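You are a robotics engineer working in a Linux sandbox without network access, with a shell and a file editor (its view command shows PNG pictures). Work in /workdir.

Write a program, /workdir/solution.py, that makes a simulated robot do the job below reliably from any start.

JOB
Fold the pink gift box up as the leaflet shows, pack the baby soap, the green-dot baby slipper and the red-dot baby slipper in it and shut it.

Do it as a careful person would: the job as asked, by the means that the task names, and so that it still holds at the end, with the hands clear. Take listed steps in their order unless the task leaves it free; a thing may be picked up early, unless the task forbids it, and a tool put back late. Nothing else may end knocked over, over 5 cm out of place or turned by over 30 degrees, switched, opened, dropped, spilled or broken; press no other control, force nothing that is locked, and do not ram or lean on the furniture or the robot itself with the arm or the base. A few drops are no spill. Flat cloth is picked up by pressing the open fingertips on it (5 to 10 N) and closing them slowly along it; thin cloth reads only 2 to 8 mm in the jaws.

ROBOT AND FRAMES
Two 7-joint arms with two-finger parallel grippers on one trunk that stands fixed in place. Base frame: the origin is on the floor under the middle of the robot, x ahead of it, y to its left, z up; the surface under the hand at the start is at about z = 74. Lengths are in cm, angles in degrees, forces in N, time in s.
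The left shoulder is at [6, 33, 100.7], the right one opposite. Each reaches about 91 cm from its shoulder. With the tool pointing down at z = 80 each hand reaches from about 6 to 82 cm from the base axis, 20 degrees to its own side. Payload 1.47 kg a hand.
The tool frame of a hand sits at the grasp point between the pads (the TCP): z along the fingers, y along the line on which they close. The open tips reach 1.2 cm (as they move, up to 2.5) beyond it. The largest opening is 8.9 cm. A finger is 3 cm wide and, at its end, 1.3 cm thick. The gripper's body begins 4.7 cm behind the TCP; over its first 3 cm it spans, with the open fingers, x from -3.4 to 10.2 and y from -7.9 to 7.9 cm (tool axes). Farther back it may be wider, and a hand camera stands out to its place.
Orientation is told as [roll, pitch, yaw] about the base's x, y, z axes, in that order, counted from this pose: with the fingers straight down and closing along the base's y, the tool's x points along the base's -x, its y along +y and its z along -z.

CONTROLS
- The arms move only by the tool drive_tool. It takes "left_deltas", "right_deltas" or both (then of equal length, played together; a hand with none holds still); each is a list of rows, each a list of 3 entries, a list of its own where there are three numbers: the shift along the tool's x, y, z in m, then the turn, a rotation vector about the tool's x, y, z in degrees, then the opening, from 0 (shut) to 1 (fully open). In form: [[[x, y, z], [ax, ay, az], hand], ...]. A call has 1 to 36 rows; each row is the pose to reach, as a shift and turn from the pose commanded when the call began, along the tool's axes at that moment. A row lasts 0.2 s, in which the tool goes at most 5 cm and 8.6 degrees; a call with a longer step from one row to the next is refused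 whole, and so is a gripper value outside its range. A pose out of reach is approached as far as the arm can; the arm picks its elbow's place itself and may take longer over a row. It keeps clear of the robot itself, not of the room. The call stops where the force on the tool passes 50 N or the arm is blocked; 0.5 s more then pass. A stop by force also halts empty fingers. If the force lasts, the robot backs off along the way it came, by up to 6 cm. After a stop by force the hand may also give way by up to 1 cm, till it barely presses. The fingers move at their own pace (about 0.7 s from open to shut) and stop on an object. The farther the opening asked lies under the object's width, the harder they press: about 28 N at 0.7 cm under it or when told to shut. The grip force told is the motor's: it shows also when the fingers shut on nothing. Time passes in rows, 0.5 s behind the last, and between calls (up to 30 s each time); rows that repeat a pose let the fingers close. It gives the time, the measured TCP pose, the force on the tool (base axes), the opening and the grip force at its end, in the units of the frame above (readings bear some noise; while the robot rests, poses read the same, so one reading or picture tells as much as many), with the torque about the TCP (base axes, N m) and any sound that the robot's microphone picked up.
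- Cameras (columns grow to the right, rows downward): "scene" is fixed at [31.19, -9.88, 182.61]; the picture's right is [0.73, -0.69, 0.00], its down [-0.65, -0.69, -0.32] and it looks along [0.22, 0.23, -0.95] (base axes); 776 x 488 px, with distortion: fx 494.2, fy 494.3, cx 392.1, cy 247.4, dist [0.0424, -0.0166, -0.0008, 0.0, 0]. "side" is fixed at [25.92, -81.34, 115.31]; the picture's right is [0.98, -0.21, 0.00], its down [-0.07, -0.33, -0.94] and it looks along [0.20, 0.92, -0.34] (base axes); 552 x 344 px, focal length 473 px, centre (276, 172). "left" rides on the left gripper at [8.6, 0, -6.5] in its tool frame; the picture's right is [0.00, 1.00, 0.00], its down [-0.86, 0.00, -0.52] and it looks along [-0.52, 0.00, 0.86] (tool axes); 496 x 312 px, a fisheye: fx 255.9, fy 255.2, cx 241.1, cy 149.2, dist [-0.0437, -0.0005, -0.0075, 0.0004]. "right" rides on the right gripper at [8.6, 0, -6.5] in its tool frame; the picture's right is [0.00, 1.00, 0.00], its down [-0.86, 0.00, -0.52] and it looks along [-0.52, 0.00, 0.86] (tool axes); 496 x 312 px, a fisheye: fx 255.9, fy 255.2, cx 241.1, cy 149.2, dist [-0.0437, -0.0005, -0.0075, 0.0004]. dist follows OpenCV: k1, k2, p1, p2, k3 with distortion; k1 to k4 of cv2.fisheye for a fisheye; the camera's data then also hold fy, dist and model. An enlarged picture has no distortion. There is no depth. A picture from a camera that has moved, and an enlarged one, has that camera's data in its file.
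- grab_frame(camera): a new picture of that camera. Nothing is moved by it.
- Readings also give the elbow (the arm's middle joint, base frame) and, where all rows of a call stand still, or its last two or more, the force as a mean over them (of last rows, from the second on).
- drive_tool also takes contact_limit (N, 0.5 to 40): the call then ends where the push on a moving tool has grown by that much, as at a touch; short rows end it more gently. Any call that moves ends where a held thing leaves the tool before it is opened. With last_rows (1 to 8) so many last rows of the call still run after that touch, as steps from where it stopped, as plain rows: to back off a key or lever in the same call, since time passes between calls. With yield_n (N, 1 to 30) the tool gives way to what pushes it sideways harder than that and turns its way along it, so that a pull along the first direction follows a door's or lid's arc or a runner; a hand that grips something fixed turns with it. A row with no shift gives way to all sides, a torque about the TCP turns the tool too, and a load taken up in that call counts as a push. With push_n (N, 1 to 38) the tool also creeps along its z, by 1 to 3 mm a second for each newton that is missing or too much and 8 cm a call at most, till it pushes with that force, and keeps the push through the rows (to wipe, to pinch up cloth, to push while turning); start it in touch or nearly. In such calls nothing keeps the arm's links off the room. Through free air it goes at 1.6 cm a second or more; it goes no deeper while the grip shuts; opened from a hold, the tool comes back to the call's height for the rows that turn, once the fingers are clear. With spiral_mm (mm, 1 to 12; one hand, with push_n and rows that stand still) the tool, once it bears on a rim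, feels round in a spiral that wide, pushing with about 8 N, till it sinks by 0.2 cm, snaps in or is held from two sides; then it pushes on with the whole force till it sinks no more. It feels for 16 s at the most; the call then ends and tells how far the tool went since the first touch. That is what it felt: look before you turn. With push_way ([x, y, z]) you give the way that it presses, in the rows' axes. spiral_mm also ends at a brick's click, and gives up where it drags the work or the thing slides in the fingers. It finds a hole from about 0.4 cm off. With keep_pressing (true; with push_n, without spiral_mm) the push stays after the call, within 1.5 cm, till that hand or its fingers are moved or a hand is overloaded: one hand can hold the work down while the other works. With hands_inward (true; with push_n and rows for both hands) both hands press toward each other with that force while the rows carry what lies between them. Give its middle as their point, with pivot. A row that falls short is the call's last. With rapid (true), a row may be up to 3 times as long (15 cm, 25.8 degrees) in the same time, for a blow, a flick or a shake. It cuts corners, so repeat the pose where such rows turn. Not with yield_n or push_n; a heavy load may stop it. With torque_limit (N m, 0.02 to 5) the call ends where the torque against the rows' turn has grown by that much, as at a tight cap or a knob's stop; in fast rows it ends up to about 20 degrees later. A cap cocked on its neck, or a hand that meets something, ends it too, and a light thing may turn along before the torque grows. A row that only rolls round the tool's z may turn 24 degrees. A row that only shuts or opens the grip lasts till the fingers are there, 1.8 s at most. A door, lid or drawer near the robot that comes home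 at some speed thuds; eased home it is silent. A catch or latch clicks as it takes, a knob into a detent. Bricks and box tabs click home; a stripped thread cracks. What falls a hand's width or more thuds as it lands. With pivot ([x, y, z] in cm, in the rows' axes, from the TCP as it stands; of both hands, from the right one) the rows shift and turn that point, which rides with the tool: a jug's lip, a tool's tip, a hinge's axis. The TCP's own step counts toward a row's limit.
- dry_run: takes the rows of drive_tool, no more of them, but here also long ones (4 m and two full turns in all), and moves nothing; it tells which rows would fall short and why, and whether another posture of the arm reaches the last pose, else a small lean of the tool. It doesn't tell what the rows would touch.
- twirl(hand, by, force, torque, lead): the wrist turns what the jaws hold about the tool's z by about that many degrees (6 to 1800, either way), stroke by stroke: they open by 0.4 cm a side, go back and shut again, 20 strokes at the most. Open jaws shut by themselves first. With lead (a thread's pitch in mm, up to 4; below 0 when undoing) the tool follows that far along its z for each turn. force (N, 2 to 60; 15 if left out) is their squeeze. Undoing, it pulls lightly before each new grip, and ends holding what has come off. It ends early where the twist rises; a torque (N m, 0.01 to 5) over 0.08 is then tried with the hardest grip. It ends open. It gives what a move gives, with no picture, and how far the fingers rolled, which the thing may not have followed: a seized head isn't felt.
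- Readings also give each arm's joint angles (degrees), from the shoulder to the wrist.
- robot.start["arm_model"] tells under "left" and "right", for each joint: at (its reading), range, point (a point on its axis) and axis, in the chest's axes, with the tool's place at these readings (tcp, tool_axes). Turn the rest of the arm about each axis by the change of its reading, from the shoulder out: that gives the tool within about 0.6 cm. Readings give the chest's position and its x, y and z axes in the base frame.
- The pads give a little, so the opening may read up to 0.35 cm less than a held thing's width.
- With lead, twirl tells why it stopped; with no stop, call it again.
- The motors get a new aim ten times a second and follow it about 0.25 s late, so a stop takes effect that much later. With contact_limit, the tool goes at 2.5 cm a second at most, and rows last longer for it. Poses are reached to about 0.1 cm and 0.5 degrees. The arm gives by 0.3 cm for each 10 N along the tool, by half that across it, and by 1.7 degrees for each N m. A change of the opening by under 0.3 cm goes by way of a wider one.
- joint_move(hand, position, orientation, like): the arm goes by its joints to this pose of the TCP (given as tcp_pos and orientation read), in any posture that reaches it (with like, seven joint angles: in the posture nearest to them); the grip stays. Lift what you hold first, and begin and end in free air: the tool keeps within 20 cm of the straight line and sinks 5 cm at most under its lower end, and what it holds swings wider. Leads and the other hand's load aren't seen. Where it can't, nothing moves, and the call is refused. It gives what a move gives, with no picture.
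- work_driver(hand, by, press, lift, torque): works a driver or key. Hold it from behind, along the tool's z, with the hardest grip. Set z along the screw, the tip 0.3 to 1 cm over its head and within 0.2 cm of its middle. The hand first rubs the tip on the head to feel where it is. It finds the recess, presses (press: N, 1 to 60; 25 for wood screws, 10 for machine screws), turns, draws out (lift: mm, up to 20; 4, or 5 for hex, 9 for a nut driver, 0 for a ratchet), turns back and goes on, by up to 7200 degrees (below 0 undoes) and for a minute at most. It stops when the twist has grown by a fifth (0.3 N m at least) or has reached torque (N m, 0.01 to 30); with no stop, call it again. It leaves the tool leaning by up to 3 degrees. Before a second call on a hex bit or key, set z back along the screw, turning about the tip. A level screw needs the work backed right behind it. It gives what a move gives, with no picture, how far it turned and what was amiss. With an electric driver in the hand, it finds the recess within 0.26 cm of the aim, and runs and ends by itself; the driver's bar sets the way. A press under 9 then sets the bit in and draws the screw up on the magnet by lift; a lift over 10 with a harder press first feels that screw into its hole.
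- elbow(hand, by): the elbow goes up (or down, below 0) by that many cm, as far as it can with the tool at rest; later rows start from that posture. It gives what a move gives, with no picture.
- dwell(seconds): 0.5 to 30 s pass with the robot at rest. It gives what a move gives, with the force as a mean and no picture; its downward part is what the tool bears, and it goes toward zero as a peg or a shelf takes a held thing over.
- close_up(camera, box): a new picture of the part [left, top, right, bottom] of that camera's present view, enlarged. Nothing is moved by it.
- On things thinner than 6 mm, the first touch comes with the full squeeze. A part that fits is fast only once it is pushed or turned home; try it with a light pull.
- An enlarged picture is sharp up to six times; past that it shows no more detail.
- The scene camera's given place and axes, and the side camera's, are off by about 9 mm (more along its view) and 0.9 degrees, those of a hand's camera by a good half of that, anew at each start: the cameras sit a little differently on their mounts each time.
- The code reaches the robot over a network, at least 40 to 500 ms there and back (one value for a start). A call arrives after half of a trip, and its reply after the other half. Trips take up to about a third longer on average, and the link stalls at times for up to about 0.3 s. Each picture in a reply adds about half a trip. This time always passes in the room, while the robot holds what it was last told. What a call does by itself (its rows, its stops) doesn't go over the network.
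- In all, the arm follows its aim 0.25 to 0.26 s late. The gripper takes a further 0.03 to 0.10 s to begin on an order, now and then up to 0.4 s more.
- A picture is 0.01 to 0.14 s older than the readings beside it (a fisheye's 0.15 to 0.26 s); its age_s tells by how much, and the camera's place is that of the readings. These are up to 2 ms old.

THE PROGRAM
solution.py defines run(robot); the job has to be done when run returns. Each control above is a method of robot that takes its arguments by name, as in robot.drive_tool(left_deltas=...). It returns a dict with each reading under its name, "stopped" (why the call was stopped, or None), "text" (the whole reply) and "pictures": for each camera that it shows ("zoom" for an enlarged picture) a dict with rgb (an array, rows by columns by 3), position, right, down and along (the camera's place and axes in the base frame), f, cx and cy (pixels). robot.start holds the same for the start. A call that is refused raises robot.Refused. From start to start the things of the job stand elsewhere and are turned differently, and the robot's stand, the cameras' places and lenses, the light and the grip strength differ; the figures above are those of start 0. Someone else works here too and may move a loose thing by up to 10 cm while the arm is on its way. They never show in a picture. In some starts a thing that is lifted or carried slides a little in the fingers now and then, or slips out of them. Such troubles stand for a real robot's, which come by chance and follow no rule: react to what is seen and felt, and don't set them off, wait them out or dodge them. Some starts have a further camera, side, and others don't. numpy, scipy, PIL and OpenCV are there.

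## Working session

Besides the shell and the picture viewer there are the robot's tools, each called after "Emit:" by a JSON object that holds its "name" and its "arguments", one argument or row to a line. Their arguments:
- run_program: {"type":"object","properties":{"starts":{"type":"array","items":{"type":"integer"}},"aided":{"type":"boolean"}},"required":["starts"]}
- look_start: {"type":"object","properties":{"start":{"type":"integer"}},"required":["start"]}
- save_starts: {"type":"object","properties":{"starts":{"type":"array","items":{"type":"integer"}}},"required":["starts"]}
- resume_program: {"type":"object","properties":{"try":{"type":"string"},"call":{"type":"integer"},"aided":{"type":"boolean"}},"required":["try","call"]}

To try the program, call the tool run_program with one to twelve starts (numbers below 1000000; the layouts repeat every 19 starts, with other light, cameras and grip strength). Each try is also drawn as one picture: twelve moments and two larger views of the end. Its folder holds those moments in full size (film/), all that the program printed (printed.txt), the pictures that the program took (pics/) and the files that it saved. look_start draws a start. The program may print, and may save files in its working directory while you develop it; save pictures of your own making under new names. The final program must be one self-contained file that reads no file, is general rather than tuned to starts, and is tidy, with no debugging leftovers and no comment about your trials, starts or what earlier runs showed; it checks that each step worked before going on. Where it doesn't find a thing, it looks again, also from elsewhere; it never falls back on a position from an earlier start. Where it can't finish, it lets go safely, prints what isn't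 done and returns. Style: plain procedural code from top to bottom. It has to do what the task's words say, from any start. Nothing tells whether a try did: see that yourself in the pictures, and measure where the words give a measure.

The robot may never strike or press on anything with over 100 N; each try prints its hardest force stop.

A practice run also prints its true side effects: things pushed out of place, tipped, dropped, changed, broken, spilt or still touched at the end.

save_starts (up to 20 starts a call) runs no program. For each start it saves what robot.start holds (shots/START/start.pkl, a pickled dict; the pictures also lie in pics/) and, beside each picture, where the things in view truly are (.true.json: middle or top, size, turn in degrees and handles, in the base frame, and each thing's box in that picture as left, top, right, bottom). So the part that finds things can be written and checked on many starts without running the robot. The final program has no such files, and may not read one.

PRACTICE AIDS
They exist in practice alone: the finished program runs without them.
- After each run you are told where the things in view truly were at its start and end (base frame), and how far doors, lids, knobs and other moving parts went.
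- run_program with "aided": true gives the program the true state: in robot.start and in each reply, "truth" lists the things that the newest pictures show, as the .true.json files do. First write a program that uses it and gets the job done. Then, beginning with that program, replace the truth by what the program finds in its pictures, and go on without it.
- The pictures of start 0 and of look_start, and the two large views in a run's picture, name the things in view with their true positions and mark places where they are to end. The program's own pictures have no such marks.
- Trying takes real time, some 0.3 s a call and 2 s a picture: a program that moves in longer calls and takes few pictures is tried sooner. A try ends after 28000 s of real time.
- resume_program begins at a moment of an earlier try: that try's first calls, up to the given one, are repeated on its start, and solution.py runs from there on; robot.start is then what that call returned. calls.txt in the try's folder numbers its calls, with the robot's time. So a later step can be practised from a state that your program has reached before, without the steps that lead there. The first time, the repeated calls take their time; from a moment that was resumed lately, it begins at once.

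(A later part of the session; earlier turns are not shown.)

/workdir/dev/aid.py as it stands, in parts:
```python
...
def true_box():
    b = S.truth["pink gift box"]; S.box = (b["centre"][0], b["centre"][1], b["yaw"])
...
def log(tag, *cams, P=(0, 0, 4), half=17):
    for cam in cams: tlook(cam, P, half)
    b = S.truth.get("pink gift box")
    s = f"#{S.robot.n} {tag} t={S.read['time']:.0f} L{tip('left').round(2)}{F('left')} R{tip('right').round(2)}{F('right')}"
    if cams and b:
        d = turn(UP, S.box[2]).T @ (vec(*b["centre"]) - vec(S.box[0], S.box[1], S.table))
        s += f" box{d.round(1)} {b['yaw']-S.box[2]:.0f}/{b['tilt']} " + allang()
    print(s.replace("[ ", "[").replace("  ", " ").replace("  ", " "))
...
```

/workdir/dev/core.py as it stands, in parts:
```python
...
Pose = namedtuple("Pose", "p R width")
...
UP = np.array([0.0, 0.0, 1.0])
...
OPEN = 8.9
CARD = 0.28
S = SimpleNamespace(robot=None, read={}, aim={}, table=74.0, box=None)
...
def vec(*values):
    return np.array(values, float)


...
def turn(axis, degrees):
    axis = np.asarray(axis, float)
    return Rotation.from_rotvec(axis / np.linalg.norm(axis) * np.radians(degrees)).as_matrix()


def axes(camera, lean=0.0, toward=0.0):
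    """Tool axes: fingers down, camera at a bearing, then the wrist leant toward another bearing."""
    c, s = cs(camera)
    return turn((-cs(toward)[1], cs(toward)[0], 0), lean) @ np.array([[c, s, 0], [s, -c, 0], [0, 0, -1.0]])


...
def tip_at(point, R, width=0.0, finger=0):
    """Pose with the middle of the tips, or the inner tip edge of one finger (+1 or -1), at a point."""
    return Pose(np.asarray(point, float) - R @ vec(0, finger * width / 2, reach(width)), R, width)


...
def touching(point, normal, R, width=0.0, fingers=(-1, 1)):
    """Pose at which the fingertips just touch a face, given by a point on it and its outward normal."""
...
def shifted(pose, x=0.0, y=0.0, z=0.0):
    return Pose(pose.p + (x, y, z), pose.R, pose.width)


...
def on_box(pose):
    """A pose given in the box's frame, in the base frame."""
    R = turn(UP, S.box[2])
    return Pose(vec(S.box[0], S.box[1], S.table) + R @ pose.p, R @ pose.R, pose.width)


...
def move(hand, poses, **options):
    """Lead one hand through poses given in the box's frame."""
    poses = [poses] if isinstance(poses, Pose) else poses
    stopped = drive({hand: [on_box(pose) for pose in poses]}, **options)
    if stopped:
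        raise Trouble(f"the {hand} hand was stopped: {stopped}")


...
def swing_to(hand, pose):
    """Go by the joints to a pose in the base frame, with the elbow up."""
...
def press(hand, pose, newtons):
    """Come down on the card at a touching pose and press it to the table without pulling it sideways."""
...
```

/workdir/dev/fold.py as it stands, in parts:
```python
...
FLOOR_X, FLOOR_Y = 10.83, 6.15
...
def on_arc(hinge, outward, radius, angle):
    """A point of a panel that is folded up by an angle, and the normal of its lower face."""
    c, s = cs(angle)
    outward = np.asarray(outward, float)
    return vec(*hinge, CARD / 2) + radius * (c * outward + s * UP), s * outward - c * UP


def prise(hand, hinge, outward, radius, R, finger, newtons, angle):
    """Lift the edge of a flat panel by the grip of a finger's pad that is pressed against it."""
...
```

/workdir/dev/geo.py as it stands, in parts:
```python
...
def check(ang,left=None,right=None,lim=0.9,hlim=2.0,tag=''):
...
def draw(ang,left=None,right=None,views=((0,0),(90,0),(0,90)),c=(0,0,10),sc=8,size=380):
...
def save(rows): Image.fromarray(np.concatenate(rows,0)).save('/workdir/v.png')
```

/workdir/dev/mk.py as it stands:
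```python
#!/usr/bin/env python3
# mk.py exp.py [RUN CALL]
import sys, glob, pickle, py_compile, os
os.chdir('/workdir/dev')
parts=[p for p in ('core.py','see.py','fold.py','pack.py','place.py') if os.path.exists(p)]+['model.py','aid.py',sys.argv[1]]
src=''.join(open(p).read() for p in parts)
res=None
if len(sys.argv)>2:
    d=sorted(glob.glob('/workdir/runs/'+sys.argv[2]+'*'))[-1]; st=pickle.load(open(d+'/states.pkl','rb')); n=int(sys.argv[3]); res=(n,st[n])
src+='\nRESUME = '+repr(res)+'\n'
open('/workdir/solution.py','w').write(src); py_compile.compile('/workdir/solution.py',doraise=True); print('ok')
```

Emit:
{"name": "resume_program", "arguments": {
  "try": "034_start10",
  "call": 8,
  "aided": true
}}

```text
start 10: the program ran to its end; ended at 84 s after 32 calls; force stops 0; side effects: none; picture: runs/035_start10/film.png
truly, at the start (base frame, cm): pink gift box middle [45.3, 6.1, 74.1], turned -95.0 degrees; baby soap middle [54.7, 40.9, 75.2], turned -145.0 degrees; pink gift box inside top [45.7, 6.1, 74.3], turned -95.0 degrees; green-dot baby slipper middle [39.3, 36.2, 75.6], turned -107.0 degrees; red-dot baby slipper middle [48.8, -22.9, 75.6], turned -85.0 degrees; pink gift box left inner wall middle [47.1, 26.7, 74.1], turned to 0.0 degrees (shut 90.0, open 0.0); pink gift box right outer wall middle [44.1, -7.7, 74.1], turned to 0.0 degrees (shut 90.0, open 0.0); pink gift box right wall top middle [43.7, -11.1, 74.1], turned to 0.0 degrees (shut 90.0, open 0.0); pink gift box left wall top middle [46.8, 23.3, 74.1], turned to 0.0 degrees (shut 90.0, open 0.0); pink gift box right inner wall middle [43.5, -14.4, 74.1], turned to 0.0 degrees (shut 90.0, open 0.0); pink gift box right back ear middle [53.1, -7.9, 74.1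], turned to 0.0 degrees (shut 90.0, open 0.0); pink gift box left front ear middle [37.4, 20.1, 74.1], turned to -0.0 degrees (shut 90.0, open 0.0); pink gift box left outer wall middle [46.5, 20.0, 74.1], turned to 0.0 degrees (shut 90.0, open 0.0); pink gift box right front ear middle [35.1, -6.2, 74.1], turned to -0.0 degrees (shut 90.0, open 0.0); pink gift box back wall middle [54.5, 5.3, 74.1], turned to -0.0 degrees (shut 90.0, open 0.0); pink gift box right lid wing middle [62.5, -7.4, 74.1], turned to 0.0 degrees (shut 90.0, open 0.0)
truly, at the end (base frame, cm): pink gift box middle [47.5, 5.9, 74.1], turned -94.0 degrees; baby soap middle [54.7, 40.9, 75.2], turned -145.0 degrees; pink gift box inside top [47.9, 5.8, 74.3], turned -94.0 degrees; green-dot baby slipper middle [39.3, 36.2, 75.6], turned -107.0 degrees; red-dot baby slipper middle [48.8, -22.9, 75.6], turned -85.0 degrees; pink gift box front wall middle [39.3, 6.5, 76.4], turned to 46.6 degrees (shut 90.0, open 0.0); pink gift box right front ear middle [38.4, -6.7, 76.3], turned to -0.0 degrees (shut 90.0, open 0.0); pink gift box right outer wall middle [46.5, -8.0, 74.2], turned to 0.3 degrees (shut 90.0, open 0.0); pink gift box right wall top middle [46.2, -11.4, 74.2], turned to -0.0 degrees (shut 90.0, open 0.0); pink gift box left inner wall middle [49.2, 26.4, 74.2], turned to -0.0 degrees (shut 90.0, open 0.0); pink gift box left wall top middle [48.9, 23.1, 74.2], turned to -0.0 degrees (shut 90.0, open 0.0); pink gift box left back ear middle [57.2, 18.4, 75.7], turned to 0.1 degrees (shut 90.0, open 0.0); pink gift box left outer wall middle [48.6, 19.7, 74.2], turned to 0.5 degrees (shut 90.0, open 0.0); pink gift box right inner wall middle [45.9, -14.7, 74.2], turned to -0.0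 degrees (shut 90.0, open 0.0); pink gift box left front ear middle [40.5, 19.7, 76.3], turned to 0.0 degrees (shut 90.0, open 0.0); pink gift box left lid wing middle [65.0, 16.5, 80.5], turned to 0.2 degrees (shut 90.0, open 0.0)
truly, parts that move: pink gift box left inner wall turns from 90 (shut) to 0 (open) degrees: 0 at the start, 0 to 0 on the way, -0 at the end; pink gift box right outer wall turns from 90 (shut) to 0 (open) degrees: 0 at the start, 0 to 0.5 on the way, 0.3 at the end; pink gift box right wall top turns from 90 (shut) to 0 (open) degrees: 0 at the start, 0 to 0 on the way, -0 at the end; pink gift box left wall top turns from 90 (shut) to 0 (open) degrees: 0 at the start, 0 to 0 on the way, -0 at the end; pink gift box right inner wall turns from 90 (shut) to 0 (open) degrees: 0 at the start, 0 to 0 on the way, -0 at the end; pink gift box right back ear turns from 90 (shut) to 0 (open) degrees: 0 at the start, 0 to 0 on the way, 0 at the end; pink gift box left front ear turns from 90 (shut) to 0 (open) degrees: -0 at the start, -0 to -0 on the way, 0 at the end; pink gift box left outer wall turns from 90 (shut) to 0 (open) degrees: 0 at the start, 0 to 0.7 on the way, 0.5 at the end
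#11 pre0.40 t=28 L[-2.97 8.92 0.67][-0.5 -1.6 16.5] R[5.97 -7.62 0.19][-1.2 -2.6 2.6]
#12 pre0.86 t=30 L[-2.98 9.04 0.67][-0.5 0.6 15.1] R[6.05 -7.45 0.16][0.9 -8.1 3.4]
#15 up t=37 L[-3.02 9.13 0.66][0.6 2.5 15.6] R[6.13 -4.13 10.33][ 3.5 -10.4 3.6] box[0.2 1.3 3.4] 1/31 back=31 front=7
#17 off t=40 L[-3.03 9.12 0.66][-0.1 1.6 14.2] R[6.16 -8.54 5.66][0.5 0. 0.1] box[0.2 0.4 1. ] 1/8 back=8 front=1
#20 A2 t=47 L[-3.04 9.13 0.66][-0.6 2.5 14.5] R[6. -5.03 8.18][-0.1 -3.9 0.1] box[0.1 1.1 3.1] 1/28 back=27 front=3
#22 high t=52 L[-3.04 9.13 0.66][-0.2 2.5 14.6] R[6.1 3.09 14.29][-0.7 -1.6 0.8] box[0.2 3.8 5.7] 1/63 back=63 front=4
#25 pinched t=56 L[-3.04 9.11 0.65][-0.6 2.1 14.6] R[6.1 3.25 15.34][0.5 0.1 1.1] box[0.1 4.9 6.1] 1/75 back=74 front=14
0.33 [0.01, -0.27, 0.15]
#27 t65 t=59 L[-3.06 9.07 0.66][-1.2 1. 15.2] R[6.05 1.08 14.6 ][3.6 0.6 2.1] box[0.1 3.8 5.7] 0/64 back=64 front=24
0.33 [0.02, -0.31, 0.06]
#29 t55 t=62 L[-3.05 9.05 0.67][-1.2 0.8 15.3] R[6.07 -0.79 13.48][0.8 1.2 1.1] box[0. 2.9 5.2] 0/54 back=54 front=34
0.33 [-0.02, -0.3, 0.01]
#31 t45 t=65 L[-3.05 9.04 0.67][-1.2 0.2 15.8] R[6.05 -2.46 12.1 ][-1.4 1.7 0.6] box[0. 2.1 4.5] 0/44 back=44 front=44
0.33 [0.03, -0.36, -0.04]
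#33 t35 t=68 L[-3.04 9.02 0.67][-1.4 0.1 16.1] R[6.06 -3.85 10.42][0.6 3.2 0.4] box[0.1 1.4 3.6] 0/34 back=34 front=54
0.33 [0.05, -0.46, 0.03]
#35 free t=73 L[-21.16 3.62 18.67][-0.5 -0.4 0.2] R[6. -3.98 10.49][-0.1 -0.6 1.8] box[0. 1.1 3.7] 0/34 back=34 front=55
#37 down t=78 L[-21.17 3.61 18.67][0. -0.1 0. ] R[5.96 -6.18 3.49][1.4 -0.8 4.8] box[0. 0. 0.1] 0/0 back=32 front=89
0.28 [-0.14, -0.17, 0.0]
#40 rest t=83 L[-21.17 3.62 18.67][0.6 0.8 -0.4] R[5.98 -7.22 11.31][0.2 -0.3 -0.5] box[0. 2.2 0.1] 1/0 back=31 front=47
```

```bash
cd /workdir; cat > dev/g1.py <<'E'
from geo import *
exec(open('fold.py').read())
hold=touching((-21.5,0,CARD),UP,axes(180,15,180),OPEN)
def peg(a):
    R=axes(90,42,0)
    pt,n=on_arc((14.9,6.15),(0,1,0),13.5,a)
    return tip_at(pt+1.9*n+2.3*R[:,2],R)
def face(a,x,r,lean,toward):
    pt,n=on_arc((x,6.15),(0,1,0),r,a)
    return touching(pt+n*0.14,n,axes(90,lean,toward))
rows=[]
for a,b in ((23,31),(31,31),(45,45),(60,60),(80,80),(100,100),(110,110)):
    p=peg(a); check({'back':b,'front':47},hold,p,tag=f'peg{a} {(p.p+2.47*p.R[:,2]).round(1)}',lim=1.2)
    if a==31: rows.append(draw({'back':b,'front':47},hold,p,c=(0,5,10),sc=6))
for a,x,r,lean,tw in ((115,11,13,40,15),(122,7,11,35,25),(128,3,8,28,40),(133,0,4.8,22,60),(145,0,4.8,18,60),(157,0,4.8,14,60),(167,0,4.8,10,60)):
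    p=face(a,x,r,lean,tw); check({'back':a,'front':47},hold,p,tag=f'face{a} {(p.p+2.47*p.R[:,2]).round(1)}',lim=1.2)
    if a==133: rows.append(draw({'back':a,'front':47},hold,p,c=(0,5,10),sc=6))
save(rows)
E
cd dev; python3 g1.py
```

```text
peg23 [13.4 19.3  2. ] L.pad+/Linner 0.0; L.pad-/Linner 0.0; R.link-/Rwing 0.1
peg31 [13.4 18.7  3.8] L.pad+/Linner 0.0; L.pad-/Linner 0.0; R.pad-/Rwing 0.0; R.link-/Rwing 0.2
peg45 [13.4 17.   6.6] L.pad+/Linner 0.0; L.pad-/Linner 0.0; R.pad-/Rwing 0.0; R.link-/Rwing 0.2
peg60 [13.4 14.5  9.2] L.pad+/Linner 0.0; L.pad-/Linner 0.0; R.pad-/Rwing 0.0; R.link-/Rwing 0.2
peg80 [13.4 10.4 11.4] L.pad+/Linner 0.0; L.pad-/Linner 0.0; R.pad+/Rwing 0.2; R.pad-/Rwing 0.1; R.link-/Rwing 0.2
peg100 [13.4  5.7 12.1] L.pad+/Linner 0.0; L.pad-/Linner 0.0; R.pad+/Rwing 0.0; R.pad-/Rwing 0.0; R.link-/Rwing 0.9
peg110 [13.4  3.3 11.8] L.pad+/Linner 0.0; L.pad-/Linner 0.0; R.pad+/Rwing 0.0; R.pad-/Rwing 0.0
face115 [10.6  2.3 11.8] L.pad+/Linner 0.0; L.pad-/Linner 0.0; R.pad+/Rwing 0.0; R.pad-/Rwing 0.2
face122 [6.6 1.9 9.3] L.pad+/Linner 0.0; L.pad-/Linner 0.0; R.pad+/lid 0.1; R.pad-/lid 0.3
face128 [2.6 2.7 6.2] L.pad+/Linner 0.0; L.pad-/Linner 0.0; R.pad+/lid 0.1; R.pad-/lid 0.2
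face133 [-0.2  4.3  3.3] L.pad+/Linner 0.0; L.pad-/Linner 0.0; R.pad+/back 0.0; R.pad-/back 0.1
face145 [-0.2  3.6  2.7] L.pad+/Linner 0.0; L.pad-/Linner 0.0; R.pad+/back 0.0; R.pad-/back 0.1
face157 [-0.1  2.9  2. ] L.pad+/Linner 0.0; L.pad-/Linner 0.0; R.pad+/back 0.0; R.pad-/back 0.1
face167 [-0.1  2.1  1.4] L.pad+/Linner 0.0; L.pad-/Linner 0.0; R.pad+/back 0.0; R.pad-/back 0.1
```

View /workdir/v.png

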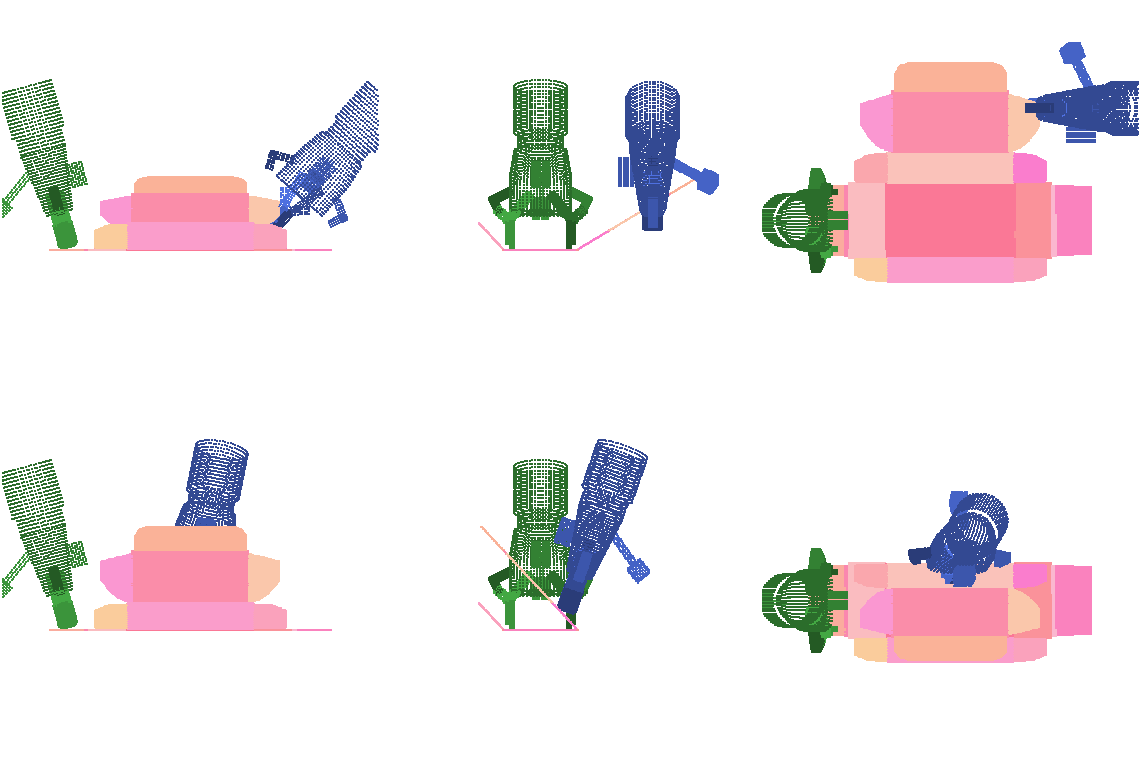

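```bash
cd /workdir; cat > dev/e2.py <<'E'


def main():
    X = 6; R = axes(0)
    def pinch(tilt, width=0.0):
        crease = on_arc((X, FLOOR_Y), (0, -1, 0), 2 * FLOOR_Y, tilt)[0]
        return tip_at(crease + 3.2 * UP, R, width)
    hold = touching((-21.8, 0, CARD), UP, axes(180, 15, 180), OPEN)
    move("left", [shifted(hold, z=14), shifted(hold, z=4)])
    press("left", hold, 20)
    move("right", [pinch(0, 3), pinch(0, 6), pinch(0, OPEN), shifted(pinch(0, OPEN), y=-1.5), shifted(pinch(0, OPEN), y=-1.5, z=8)], step=2)
    def peg(a, deep):
        R = axes(90, 42, 0)
        point, normal = on_arc((14.9, FLOOR_Y), (0, 1, 0), 13.5, a)
        return tip_at(point + 1.9 * normal + deep * R[:, 2], R)
    def face(a, x, r, lean, toward):
        point, normal = on_arc((x, FLOOR_Y), (0, 1, 0), r, a)
        return touching(point + normal * CARD / 2, normal, axes(90, lean, toward))
    move("right", [tip_at((20, 5, 16), axes(60, 25, 0)), shifted(peg(24, -8), x=1), shifted(peg(24, 1.7), x=3), peg(24, 1.7)])
    log("under", "side", P=(0, 5, 8))
    for a, deep in ((45, 1.8), (60, 2), (80, 2.5), (100, 3)):
        move("right", [peg(a - 10, deep), peg(a, deep)], step=1.5, rest=2)
        log(f"peg{a}", "side", P=(0, 5, 8))
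    for args in ((112, 11, 13, 40, 15), (120, 7, 11, 35, 25), (127, 3, 8, 28, 40), (133, 0, 4.8, 22, 60), (145, 0, 4.8, 18, 60), (157, 0, 4.8, 14, 60), (166, 0, 4.8, 10, 60)):
        move("right", face(*args), step=1.2, rest=2)
        log(f"face{args[0]}", "side", P=(0, 5, 8))
    way = [face(a, 0, 4.8, lean, 70) for a, lean in ((150, 15), (130, 22), (110, 28), (90, 32), (75, 35))]
    move("right", way + [shifted(way[-1], y=2, z=2)], step=1.2)
    log("rest", "side", P=(0, 5, 8))
E
dev/mk.py e2.py 035 37
```

```text
ok
```

Emit:
{"name": "resume_program", "arguments": {
  "try": "035_start10",
  "call": 37,
  "aided": true
}}

```text
start 10: the program ran to its end; ended at 125 s after 31 calls; force stops 0; side effects: gift left inner is still touched; picture: runs/036_start10/film.png
truly, at the start (base frame, cm): pink gift box middle [45.3, 6.1, 74.1], turned -95.0 degrees; baby soap middle [54.7, 40.9, 75.2], turned -145.0 degrees; pink gift box inside top [45.7, 6.1, 74.3], turned -95.0 degrees; green-dot baby slipper middle [39.3, 36.2, 75.6], turned -107.0 degrees; red-dot baby slipper middle [48.8, -22.9, 75.6], turned -85.0 degrees; pink gift box left inner wall middle [47.1, 26.7, 74.1], turned to 0.0 degrees (shut 90.0, open 0.0); pink gift box right outer wall middle [44.1, -7.7, 74.1], turned to 0.0 degrees (shut 90.0, open 0.0); pink gift box right wall top middle [43.7, -11.1, 74.1], turned to 0.0 degrees (shut 90.0, open 0.0); pink gift box left wall top middle [46.8, 23.3, 74.1], turned to 0.0 degrees (shut 90.0, open 0.0); pink gift box right inner wall middle [43.5, -14.4, 74.1], turned to 0.0 degrees (shut 90.0, open 0.0); pink gift box right back ear middle [53.1, -7.9, 74.1], turned to 0.0 degrees (shut 90.0, open 0.0); pink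 gift box left front ear middle [37.4, 20.1, 74.1], turned to -0.0 degrees (shut 90.0, open 0.0); pink gift box left outer wall middle [46.5, 20.0, 74.1], turned to 0.0 degrees (shut 90.0, open 0.0); pink gift box right front ear middle [35.1, -6.2, 74.1], turned to -0.0 degrees (shut 90.0, open 0.0); pink gift box back wall middle [54.5, 5.3, 74.1], turned to -0.0 degrees (shut 90.0, open 0.0); pink gift box right lid wing middle [62.5, -7.4, 74.1], turned to 0.0 degrees (shut 90.0, open 0.0)
truly, at the end (base frame, cm): pink gift box middle [45.8, 6.2, 74.2], turned -94.0 degrees; baby soap middle [54.7, 40.9, 75.2], turned -145.0 degrees; pink gift box inside top [46.2, 6.2, 74.3], turned -94.0 degrees; green-dot baby slipper middle [39.3, 36.2, 75.6], turned -107.0 degrees; red-dot baby slipper middle [48.8, -22.9, 75.6], turned -85.0 degrees; pink gift box left inner wall middle [47.3, 26.8, 74.1], turned to 0.3 degrees (shut 90.0, open 0.0); pink gift box left wall top middle [47.0, 23.4, 74.1], turned to -0.3 degrees (shut 90.0, open 0.0); pink gift box lid middle [63.1, 5.0, 78.9], turned to -1.4 degrees (shut 90.0, open 0.0); pink gift box back wall middle [54.8, 5.6, 75.4], turned to 23.6 degrees (shut 90.0, open 0.0); pink gift box left outer wall middle [46.8, 20.1, 74.2], turned to -0.0 degrees (shut 90.0, open 0.0); pink gift box left front ear middle [38.8, 20.0, 76.4], turned to 0.0 degrees (shut 90.0, open 0.0); pink gift box left back ear middle [55.6, 18.8, 75.3], turned to 0.1 degrees (shut 90.0, open 0.0); pink gift box right lid wing middle [62.3, -7.0, 79.0], turned to 1.2 degrees (shut 90.0, open 0.0); pink gift box tuck flap middle [71.1, 4.4, 82.2], turned to -0.0 degrees (shut 90.0, open 0.0); pink gift box left lid wing middle [64.0, 16.9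, 78.9], turned to 0.2 degrees (shut 90.0, open 0.0); pink gift box right back ear middle [53.7, -7.6, 75.3], turned to -0.0 degrees (shut 90.0, open 0.0)
truly, parts that move: pink gift box left inner wall turns from 90 (shut) to 0 (open) degrees: 0 at the start, 0 to 2.2 on the way, 0.3 at the end; pink gift box right outer wall turns from 90 (shut) to 0 (open) degrees: 0 at the start, -0.3 to 0.5 on the way, 0.2 at the end; pink gift box right wall top turns from 90 (shut) to 0 (open) degrees: 0 at the start, 0 to 0.2 on the way, 0.2 at the end; pink gift box left wall top turns from 90 (shut) to 0 (open) degrees: 0 at the start, -0.3 to 2.5 on the way, -0.3 at the end; pink gift box right inner wall turns from 90 (shut) to 0 (open) degrees: 0 at the start, 0 to 0.2 on the way, 0.2 at the end; pink gift box right back ear turns from 90 (shut) to 0 (open) degrees: 0 at the start, 0 to 0.1 on the way, -0 at the end; pink gift box left front ear turns from 90 (shut) to 0 (open) degrees: -0 at the start, -0 to 0.1 on the way, 0 at the end; pink gift box left outer wall turns from 90 (shut) to 0 (open) degrees: 0 at the start, -0.1 to 2.3 on the way, -0 at the end
#44 under t=91 L[-20.67 0.22 0.6 ][-0.7 -2.5 16. ] R[14.39 19.78 2.73][7.9 3.3 1.9] box[-0.1 0.5 0.3] 1/1 back=31 front=51 Louter=1
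#46 peg45 t=95 L[-20.67 0.22 0.6 ][-0.6 -3.6 16.3] R[13.84 17.14 7. ][2.4 0.9 0.2] box[-0.1 0.5 1. ] 1/4 back=31 front=51 Louter=2 Ltop=1 Rwing=5
#48 peg60 t=97 L[-20.67 0.22 0.6 ][-0.8 -3.3 16. ] R[13.45 14.46 9.32][0.3 0.1 -0.5] box[-0.2 0.5 2. ] 1/7 back=31 front=51 Linner=2 Louter=2 Ltop=2 Rwing=2
#50 peg80 t=100 L[-20.67 0.22 0.6 ][-1.1 -3.5 16.3] R[13.2 10.39 11.37][0.2 -0. -0.1] box[-0.1 0.5 0.2] 1/0 back=31 front=51 Rwing=1
#52 peg100 t=102 L[-20.67 0.22 0.6 ][-0.5 -3.3 16.2] R[12.81 5.67 11.71][0.3 -0.1 -0.2] box[-0.1 0.5 0.2] 1/0 back=31 front=51 Rwing=1
#54 face112 t=105 L[-20.66 0.22 0.6 ][-1.1 -3.1 16. ] R[10.5 2.9 12.04][0. 0.1 -0.1] box[-0.1 0.5 0.2] 1/0 back=31 front=51 Rwing=1
#56 face120 t=108 L[-20.66 0.22 0.6 ][-0.6 -3.1 16.2] R[6.48 2.21 9.53][-0.1 0.1 -0.1] box[-0.1 0.5 0.2] 1/0 back=31 front=51 Rwing=1
#58 face127 t=111 L[-20.66 0.22 0.6 ][-0.8 -3.1 16.3] R[2.62 2.79 6.17][-0. -0.1 0.2] box[-0.1 0.5 0.2] 1/0 back=31 front=50 Rwing=1
#60 face133 t=114 L[-20.65 0.22 0.6 ][-0.6 -3. 15.9] R[-0.2 4.24 3.25][-0.2 0. -0.2] box[-0.1 0.5 0.2] 1/0 back=31 front=50 Rwing=1
#62 face145 t=116 L[-20.66 0.22 0.6 ][-0.4 -3.2 16.6] R[-0.1 3.51 2.59][0.2 -0.2 -0.2] box[-0.1 0.5 0.2] 1/0 back=31 front=50 Rwing=1
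#64 face157 t=118 L[-20.66 0.22 0.6 ][-0.8 -3.4 16.5] R[-0.06 2.9 1.94][-0.2 0.3 0. ] box[-0.1 0.5 0.2] 1/0 back=31 front=50 Rwing=1
#66 face166 t=120 L[-20.66 0.22 0.59][-0.7 -3.1 16.5] R[0.03 2.18 1.52][-0. 0.3 -0.2] box[-0.1 0.5 0.2] 1/0 back=31 front=50 Rwing=1
#68 rest t=124 L[-20.65 0.22 0.59][-0.5 -3.5 15. ] R[-0.17 10.67 5.85][1. -0.4 0. ] box[-0.1 0.5 0.2] 1/0 back=24 front=50 lid=-1 Rwing=1
```

```bash
cd /workdir; cat >> dev/fold.py <<'E'


def pinch_front(x, tilt=0.0, width=0.0):
    """Pose that grips the upright front wall while the floor is tilted up about the back crease."""
    crease = on_arc((x, FLOOR_Y), (0, -1, 0), 2 * FLOOR_Y, tilt)[0]
    return tip_at(crease + 3.0 * UP, axes(0), width)


def on_back(angle, x, radius, lean, toward):
    """Shut fingers on the outer face of the back wall or of the lid, which stand at an angle."""
    point, normal = on_arc((x, FLOOR_Y), (0, 1, 0), radius, angle)
    return touching(point + normal * CARD / 2, normal, axes(90, lean, toward))


BACK_WAY = ((42, 8, 14, 58, 38), (60, 8, 14, 52, 32), (75, 7.5, 13.5, 47, 28), (90, 7, 13, 42, 26), (105, 6, 11.5, 36, 28),
            (118, 4, 9, 30, 38), (127, 2, 6.5, 26, 50), (134, 0, 4.8, 22, 60), (145, 0, 4.8, 18, 60), (157, 0, 4.8, 14, 60), (166, 0, 4.8, 10, 60))
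E
cat > dev/g1.py <<'E'
from geo import *
exec(open('fold.py').read())
hold=touching((-3,11,CARD),UP,axes(90,28,90),OPEN)
for a in (76,90,100,105):
    check({'tilt':a,'back':a,'front':90-a},hold,pinch_front(6,a),tag=f'A{a}',lim=1.5,hlim=3)
R = axes(0, 2.5, -90)
for a in (45,55,65):
    check({'tilt':a,'back':a},hold,tip_at(on_arc((6, FLOOR_Y), (0, -1, 0), 18.39, a)[0] + vec(0, .3, -2.4), R, OPEN, 1),tag=f'P{a}',lim=1.5,hlim=3)
hold=touching((-21.8,0,CARD),UP,axes(180,15,180),OPEN)
for w in BACK_WAY:
    p=on_back(*w); check({'back':max(w[0],52),'front':47},hold,p,tag=f'face{w[0]} wrist {(p.p-22*p.R[:,2]).round(1)}',lim=1.2)
E
cd dev; python3 g1.py
```

```text
A76 L.pad+/back 0.0; L.pad-/back 0.0; R.pad+/front 0.0; R.link+/front 1.2; R.pad-/front 0.0; R.link-/front 1.2
A90 L.pad+/back 0.0; L.pad-/back 0.0; R.pad+/front 0.0; R.link+/front 1.2; R.pad-/front 0.0; R.link-/front 1.2
A100 L.pad+/back 0.0; L.pad-/back 0.0; L.sbox/floor 0.8; L.sbox/front 0.9; R.pad+/front 0.0; R.link+/front 1.2; R.pad-/front 0.0; R.link-/front 1.2
A105 L.pad+/back 0.0; L.pad-/back 0.0; L.sbox/floor 0.0; L.sbox/front 0.0; R.pad+/front 0.0; R.link+/front 1.2; R.pad-/front 0.0; R.link-/front 1.2
P45 L.pad+/back 0.0; L.pad-/back 0.0; R.pad+/front 0.0
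P55 L.pad+/back 0.0; L.pad-/back 0.0; R.pad+/front 0.0
P65 L.pad+/back 0.0; L.pad-/back 0.0; R.pad+/front 0.0
face42 wrist [24.1 30.6 21.1] L.pad+/Linner 0.0; L.pad-/Linner 0.0
face60 wrist [24.1 24.8 26.3] L.pad+/Linner 0.0; L.pad-/Linner 0.0; R.pad+/lid 0.1; R.pad+/Rwing 0.2; R.link+/Rwing 0.5; R.pad-/lid 0.0; R.pad-/Rwing 0.2; R.link-/lid 0.2; R.link-/tuck 0.6; R.link-/Rwing 0.4; R.knuckle-/tuck 0.2; R.body/tuck 0.2
face75 wrist [23.  19.5 29.1] L.pad+/Linner 0.0; L.pad-/Linner 0.0; R.pad+/lid 0.0; R.link+/lid 1.0; R.link+/Rwing 0.8; R.pad-/lid 0.0; R.link-/lid 0.7; R.link-/tuck 0.8; R.link-/Rwing 0.7; R.body/tuck 0.5; R.body/Rwing 1.0
face90 wrist [21.4 14.9 30.8] L.pad+/Linner 0.0; L.pad-/Linner 0.0; R.pad+/lid 0.0; R.link+/Rwing 1.2; R.pad-/lid 0.1
face105 wrist [18.3 11.5 30.7] L.pad+/Linner 0.0; L.pad-/Linner 0.0; R.pad+/lid 0.0; R.pad-/lid 0.2
face118 wrist [13.3 11.  28.9] L.pad+/Linner 0.0; L.pad-/Linner 0.0; R.pad+/lid 0.1; R.pad-/lid 0.2
face127 wrist [ 8.6 11.9 27. ] L.pad+/Linner 0.0; L.pad-/Linner 0.0; R.pad+/back 0.1; R.pad+/lid 0.1; R.pad-/back 0.3; R.pad-/lid 0.2
face134 wrist [ 4.4 12.2 26. ] L.pad+/Linner 0.0; L.pad-/Linner 0.0; R.pad+/back 0.0; R.pad-/back 0.1
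face145 wrist [ 3.6 10.1 26. ] L.pad+/Linner 0.0; L.pad-/Linner 0.0; R.pad+/back 0.0; R.pad-/back 0.1
face157 wrist [ 2.8  8.  25.7] L.pad+/Linner 0.0; L.pad-/Linner 0.0; R.pad+/back 0.0; R.pad-/back 0.1
face166 wrist [ 2.   5.9 25.5] L.pad+/Linner 0.0; L.pad-/Linner 0.0; R.pad+/back 0.0; R.pad-/back 0.0
```

```bash
cd /workdir; python3 - <<'E'
s=open('dev/fold.py').read()
i=s.index('BACK_WAY')
s=s[:i]+'''BACK_WAY = ((38, 11.5, 12, 60, 20), (55, 11.5, 12, 60, 20), (68, 10.5, 12, 56, 20), (80, 9, 12, 52, 20), (92, 8, 12, 46, 20), (104, 7, 12, 40, 22),
            (116, 6, 11.5, 34, 26), (128, 5, 11, 28, 32), (140, 4, 10.5, 23, 40), (151, 3, 10, 19, 45), (160, 3, 9.5, 16, 45), (168, 3, 9.5, 14, 45))
'''
open('dev/fold.py','w').write(s)
E
cd dev; python3 g1.py | tail -12; cd ..
cat > dev/e2.py <<'E'


def main():
    true_box()
    hold = touching((-3, 11, CARD), UP, axes(90, 28, 90), OPEN)
    R = axes(0, 2.5, -90)
    X = 6
    swing_to("left", Pose(vec(45, 22, 100), on_box(hold).R, OPEN))
    swing_to("right", Pose(vec(40, -22, 100), turn(UP, S.box[2]) @ R, OPEN))
    move("left", shifted(hold, z=6))
    press("left", hold, 18)
    move("right", tip_at((X, -13, 8), R, OPEN, 1))
    way = prise("right", (X, FLOOR_Y), (0, -1, 0), 18.39, R, 1, 6, 35)
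    log("up", "side")
    move("right", [shifted(p, y=-0.5) for p in way[-3:-10:-3]] + [shifted(way[-9], y=-2.5)], step=2)
    def edge(a, low, push):
        return tip_at(on_arc((X, FLOOR_Y), (0, -1, 0), 18.39, a)[0] + vec(0, push, -low), R, OPEN, 1)
    move("right", [edge(0, -0.3, -0.7), edge(0, -0.3, 0.3)], step=2)
    move("right", [edge(a, low, push) for a, low, push in ((6, 1.4, 0.8), (12, 1.4, 0.8), (18, 1.4, 0.7), (24, 1.4, 0.6), (30, 1.4, 0.5))], step=0.5)
    R = axes(0)
    move("right", [edge(a, low, 0.3) for a, low in ((36, 1.5), (42, 1.7), (48, 1.9), (54, 2.1), (60, 2.3), (65, 2.5))] + [pinch_front(X, 76, OPEN)], step=0.9)
    move("right", [pinch_front(X, 76, w) for w in (5, 2.5, 0)], rest=2)
    move("right", [pinch_front(X, t) for t in (82, 88, 93, 97)], step=1.2)
    log("pinched", "side", P=(0, 0, 12)); print(S.read["right_width"], S.read["right_ft_torque"])
    move("right", [pinch_front(X, t) for t in range(90, 49, -5)], step=1.2)
    flap = touching((-21.8, 0, CARD), UP, axes(180, 15, 180), OPEN)
    move("left", [shifted(hold, z=0.5), shifted(hold, y=-2, z=5), shifted(hold, x=-12, y=-3, z=18), shifted(flap, y=8, z=20)], step=2.5)
    move("right", [pinch_front(X, t) for t in range(45, -1, -5)], step=1.2, rest=2)
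    log("down", "side"); print(S.read["right_width"], S.read["right_ft_torque"])
    move("left", [shifted(flap, z=4)])
    press("left", flap, 20)
    free = shifted(pinch_front(X, 0, OPEN), y=-1.5)
    move("right", [pinch_front(X, 0, w) for w in (3, 6, OPEN)] + [free, shifted(free, z=8)], step=2)
    start = on_back(*BACK_WAY[0])
    move("right", [tip_at((22, 3, 16), axes(60, 30, 0)), shifted(start, *(-9 * start.R[:, 2] + UP)), start])
    log("under", "side", P=(0, 5, 8))
    for w in BACK_WAY[1:]:
        move("right", on_back(*w), step=1.2, rest=2)
        log(f"face{w[0]}", "side", P=(0, 5, 8))
    way = [on_back(a, 5, 10, lean, 40) for a, lean in ((150, 19), (135, 25), (120, 31), (105, 36), (90, 40), (78, 44))]
    move("right", way + [shifted(way[-1], x=2, y=1.5, z=2)], step=1.5)
    log("rest", "side", P=(0, 5, 8))
E
dev/mk.py e2.py
```

```text
face38 wrist [31.2 24.3 18.5] L.pad+/Linner 0.0; L.pad-/Linner 0.0
face55 wrist [31.1 21.8 21.2] L.pad+/Linner 0.0; L.pad-/Linner 0.0; R.pad+/Rwing 0.0; R.link+/Rwing 0.4; R.pad-/Rwing 0.0; R.link-/Rwing 0.0
face68 wrist [29.3 19.1 24.2] L.pad+/Linner 0.0; L.pad-/Linner 0.0; R.pad+/Rwing 0.1; R.link+/Rwing 0.5; R.pad-/Rwing 0.0; R.link-/Rwing 0.2
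face80 wrist [26.8 16.4 26.4] L.pad+/Linner 0.0; L.pad-/Linner 0.0; R.pad+/lid 0.0; R.pad+/Rwing 0.0; R.link+/Rwing 0.7; R.pad-/lid 0.0; R.pad-/Rwing 0.1; R.link-/Rwing 0.7; R.body/Rwing 0.5
face92 wrist [24.2 13.4 28.7] L.pad+/Linner 0.0; L.pad-/Linner 0.0; R.pad+/lid 0.0; R.link+/Rwing 1.1; R.pad-/lid 0.1; R.body/Rwing 1.0
face104 wrist [21.2 10.8 30.2] L.pad+/Linner 0.0; L.pad-/Linner 0.0; R.pad+/lid 0.0; R.pad-/lid 0.2
face116 wrist [17.9  8.7 30.5] L.pad+/Linner 0.0; L.pad-/Linner 0.0; R.pad+/lid 0.1; R.pad-/lid 0.2
face128 wrist [14.4  7.  30.2] L.pad+/Linner 0.0; L.pad-/Linner 0.0; R.pad+/lid 0.1; R.pad-/lid 0.3
face140 wrist [11.   5.7 29.3] L.pad+/Linner 0.0; L.pad-/Linner 0.0; R.pad+/lid 0.0; R.pad-/lid 0.2
face151 wrist [ 8.4  4.4 28.1] L.pad+/Linner 0.0; L.pad-/Linner 0.0; R.pad+/lid 0.0; R.pad-/lid 0.1
face160 wrist [ 7.6  3.1 27. ] L.pad+/Linner 0.0; L.pad-/Linner 0.0; R.pad+/lid 0.0; R.pad-/lid 0.1
face168 wrist [ 7.   1.4 26.1] L.pad+/Linner 0.0; L.pad-/Linner 0.0; R.pad+/lid 0.0; R.pad-/lid 0.1
ok
```

Emit:
{"name": "run_program", "arguments": {
  "starts": [10],
  "aided": true
}}

```text
start 10: the program ran to its end; ended at 85 s after 33 calls; force stops 1, the hardest at 50 N; side effects: gift left inner is still touched; picture: runs/037_start10/film.png
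truly, at the start (base frame, cm): pink gift box middle [45.3, 6.1, 74.1], turned -95.0 degrees; baby soap middle [54.7, 40.9, 75.2], turned -145.0 degrees; pink gift box inside top [45.7, 6.1, 74.3], turned -95.0 degrees; green-dot baby slipper middle [39.3, 36.2, 75.6], turned -107.0 degrees; red-dot baby slipper middle [48.8, -22.9, 75.6], turned -85.0 degrees; pink gift box left inner wall middle [47.1, 26.7, 74.1], turned to 0.0 degrees (shut 90.0, open 0.0); pink gift box right outer wall middle [44.1, -7.7, 74.1], turned to 0.0 degrees (shut 90.0, open 0.0); pink gift box right wall top middle [43.7, -11.1, 74.1], turned to 0.0 degrees (shut 90.0, open 0.0); pink gift box left wall top middle [46.8, 23.3, 74.1], turned to 0.0 degrees (shut 90.0, open 0.0); pink gift box right inner wall middle [43.5, -14.4, 74.1], turned to 0.0 degrees (shut 90.0, open 0.0); pink gift box right back ear middle [53.1, -7.9, 74.1], turned to 0.0 degrees (shut 90.0, open 0.0); pink gift box left front ear middle [37.4, 20.1, 74.1], turned to -0.0 degrees (shut 90.0, open 0.0); pink gift box left outer wall middle [46.5, 20.0, 74.1], turned to 0.0 degrees (shut 90.0, open 0.0); pink gift box right front ear middle [35.1, -6.2, 74.1], turned to -0.0 degrees (shut 90.0, open 0.0); pink gift box back wall middle [54.5, 5.3, 74.1], turned to -0.0 degrees (shut 90.0, open 0.0); pink gift box right lid wing middle [62.5, -7.4, 74.1], turned to 0.0 degrees (shut 90.0, open 0.0)
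truly, at the end (base frame, cm): pink gift box middle [45.6, 8.4, 74.2], turned -91.0 degrees; baby soap middle [54.7, 40.9, 75.2], turned -145.0 degrees; pink gift box inside top [46.0, 8.4, 74.3], turned -91.0 degrees; green-dot baby slipper middle [39.3, 36.2, 75.6], turned -107.0 degrees; red-dot baby slipper middle [48.8, -22.9, 75.6], turned -85.0 degrees; pink gift box left inner wall middle [46.0, 29.0, 74.1], turned to 0.2 degrees (shut 90.0, open 0.0); pink gift box left wall top middle [45.9, 25.7, 74.1], turned to -0.2 degrees (shut 90.0, open 0.0); pink gift box left outer wall middle [45.9, 22.3, 74.2], turned to 0.0 degrees (shut 90.0, open 0.0); pink gift box right lid wing middle [60.7, -3.9, 82.2], turned to -1.2 degrees (shut 90.0, open 0.0); pink gift box left back ear middle [54.2, 21.5, 76.1], turned to 0.1 degrees (shut 90.0, open 0.0); pink gift box left front ear middle [37.9, 21.8, 76.4], turned to 0.0 degrees (shut 90.0, open 0.0); pink gift box right back ear middle [53.7, -5.0, 76.1], turned to 0.1 degrees (shut 90.0, open 0.0); pink gift box left lid wing middle [61.1, 20.0, 82.3], turned to 0.3 degrees (shut 90.0, open 0.0); pink gift box lid middle [60.8, 8.1, 82.2], turned to -1.0 degrees (shut 90.0, open 0.0); pink gift box right inner wall middle [45.2, -12.2, 74.2], turned to 0.0 degrees (shut 90.0, open 0.0); pink gift box right wall top middle [45.3, -8.9, 74.2], turned to 0.0 degrees (shut 90.0, open 0.0)
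truly, parts that move: pink gift box left inner wall turns from 90 (shut) to 0 (open) degrees: 0 at the start, 0 to 0.2 on the way, 0.2 at the end; pink gift box right outer wall turns from 90 (shut) to 0 (open) degrees: 0 at the start, 0 to 0.3 on the way, 0 at the end; pink gift box right wall top turns from 90 (shut) to 0 (open) degrees: 0 at the start, 0 to 0 on the way, 0 at the end; pink gift box left wall top turns from 90 (shut) to 0 (open) degrees: 0 at the start, -0.2 to 0 on the way, -0.2 at the end; pink gift box right inner wall turns from 90 (shut) to 0 (open) degrees: 0 at the start, 0 to 0 on the way, 0 at the end; pink gift box right back ear turns from 90 (shut) to 0 (open) degrees: 0 at the start, 0 to 0.1 on the way, 0.1 at the end; pink gift box left front ear turns from 90 (shut) to 0 (open) degrees: -0 at the start, -0 to -0 on the way, 0 at the end; pink gift box left outer wall turns from 90 (shut) to 0 (open) degrees: 0 at the start, 0 to 0.4 on the way, 0 at the end
#11 pre0.40 t=29 L[-2.98 9.88 0.94][-0.8 -2. 18.4] R[5.98 -7.65 0.19][-0.6 -3.3 2.9]
#12 pre0.79 t=30 L[-2.99 10.02 0.92][-0.2 0.4 16.7] R[6.06 -7.44 0.17][1.8 -8.7 4.3]
#14 up t=37 L[-3.03 10.05 0.93][-0.6 2. 16.2] R[6.11 -4.12 10.48][ 3.4 -10. 4.5] box[0.2 1.3 3.4] 1/32 back=31 front=7 lid=1
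#21 pinched t=56 L[-3.05 10.05 0.92][-0.3 1.9 16.6] R[5.98 7.7 15.45][1.5 -1.6 3.7] box[0.1 7. 6.3] 1/95 back=95 front=-4 lid=1
0.31 [0.01, 0.26, 0.26]
#25 down t=68 L[-20.56 8.02 20.5 ][0.4 0.2 0.4] R[6.05 -6.18 3.2 ][0.1 0.3 2.9] box[0.2 0. 0.1] 0/0 back=40 front=89 lid=1
0.28 [0.5, -0.26, 0.1]
TROUBLE the right hand was stopped: stopped in row 18 (left hand): the force on the tool passed its limit at 50 N (the readings are from after the stop); the commanded pose is now the measured one
#33 trouble t=84 L[-21.07 0.09 0.6 ][1.1 -1.4 3.6] R[13.69 18.33 7.25][-0.4 0.1 0.1] box[-2.3 0.1 0.2] 4/0 back=40 front=51 lid=-1 Rwing=-1
```

```bash
cd /workdir; python3 - <<'E'
s=open('dev/fold.py').read()
s=s.replace("((38, 11.5, 12, 60, 20), (55, 11.5, 12, 60, 20), (68, 10.5, 12, 56, 20)","((29, 11.8, 13.5, 62, 22), (42, 11.8, 13, 62, 22), (55, 11.5, 12.5, 60, 20), (68, 10.5, 12, 56, 20)")
open('dev/fold.py','w').write(s)
s=open('dev/e2.py').read()
i=s.index('    true_box()'); j=s.index('    start = on_back(')
open('dev/e2_full.py','w').write(s)
s=s[:i]+s[j:]
s=s.replace("shifted(start, *(-9 * start.R[:, 2] + UP)), start])","shifted(start, x=7, z=4), shifted(start, x=6)])\n    move('right', start, step=1)")
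open('dev/e2.py','w').write(s)
E
cd dev; sed -i "s/max(w\[0\],52)/max(w[0],40)/" g1.py; python3 g1.py | tail -13 | head -4; cd ..; sed -n 26,33p runs/037_start10/calls.txt; dev/mk.py e2.py 037 30
```

```text
face29 wrist [31.6 27.3 16.8] L.pad+/Linner 0.0; L.pad-/Linner 0.0
face42 wrist [31.6 25.3 19.1] L.pad+/Linner 0.0; L.pad-/Linner 0.0; R.pad+/Rwing 0.0; R.link+/Rwing 0.6; R.pad-/Rwing 0.0; R.link-/Rwing 0.0
face55 wrist [31.1 22.1 21.6] L.pad+/Linner 0.0; L.pad-/Linner 0.0; R.pad+/Rwing 0.0; R.link+/Rwing 0.4; R.pad-/Rwing 0.0; R.link-/Rwing 0.0
face68 wrist [29.3 19.1 24.2] L.pad+/Linner 0.0; L.pad-/Linner 0.0; R.pad+/Rwing 0.1; R.link+/Rwing 0.5; R.pad-/Rwing 0.0; R.link-/Rwing 0.2
26 71.0 s drive_tool
27 72.5 s drive_tool
28 74.5 s drive_tool
29 76.2 s drive_tool
30 78.9 s drive_tool
31 83.6 s drive_tool
32 84.0 s close_up
33 84.7 s close_up
ok
```

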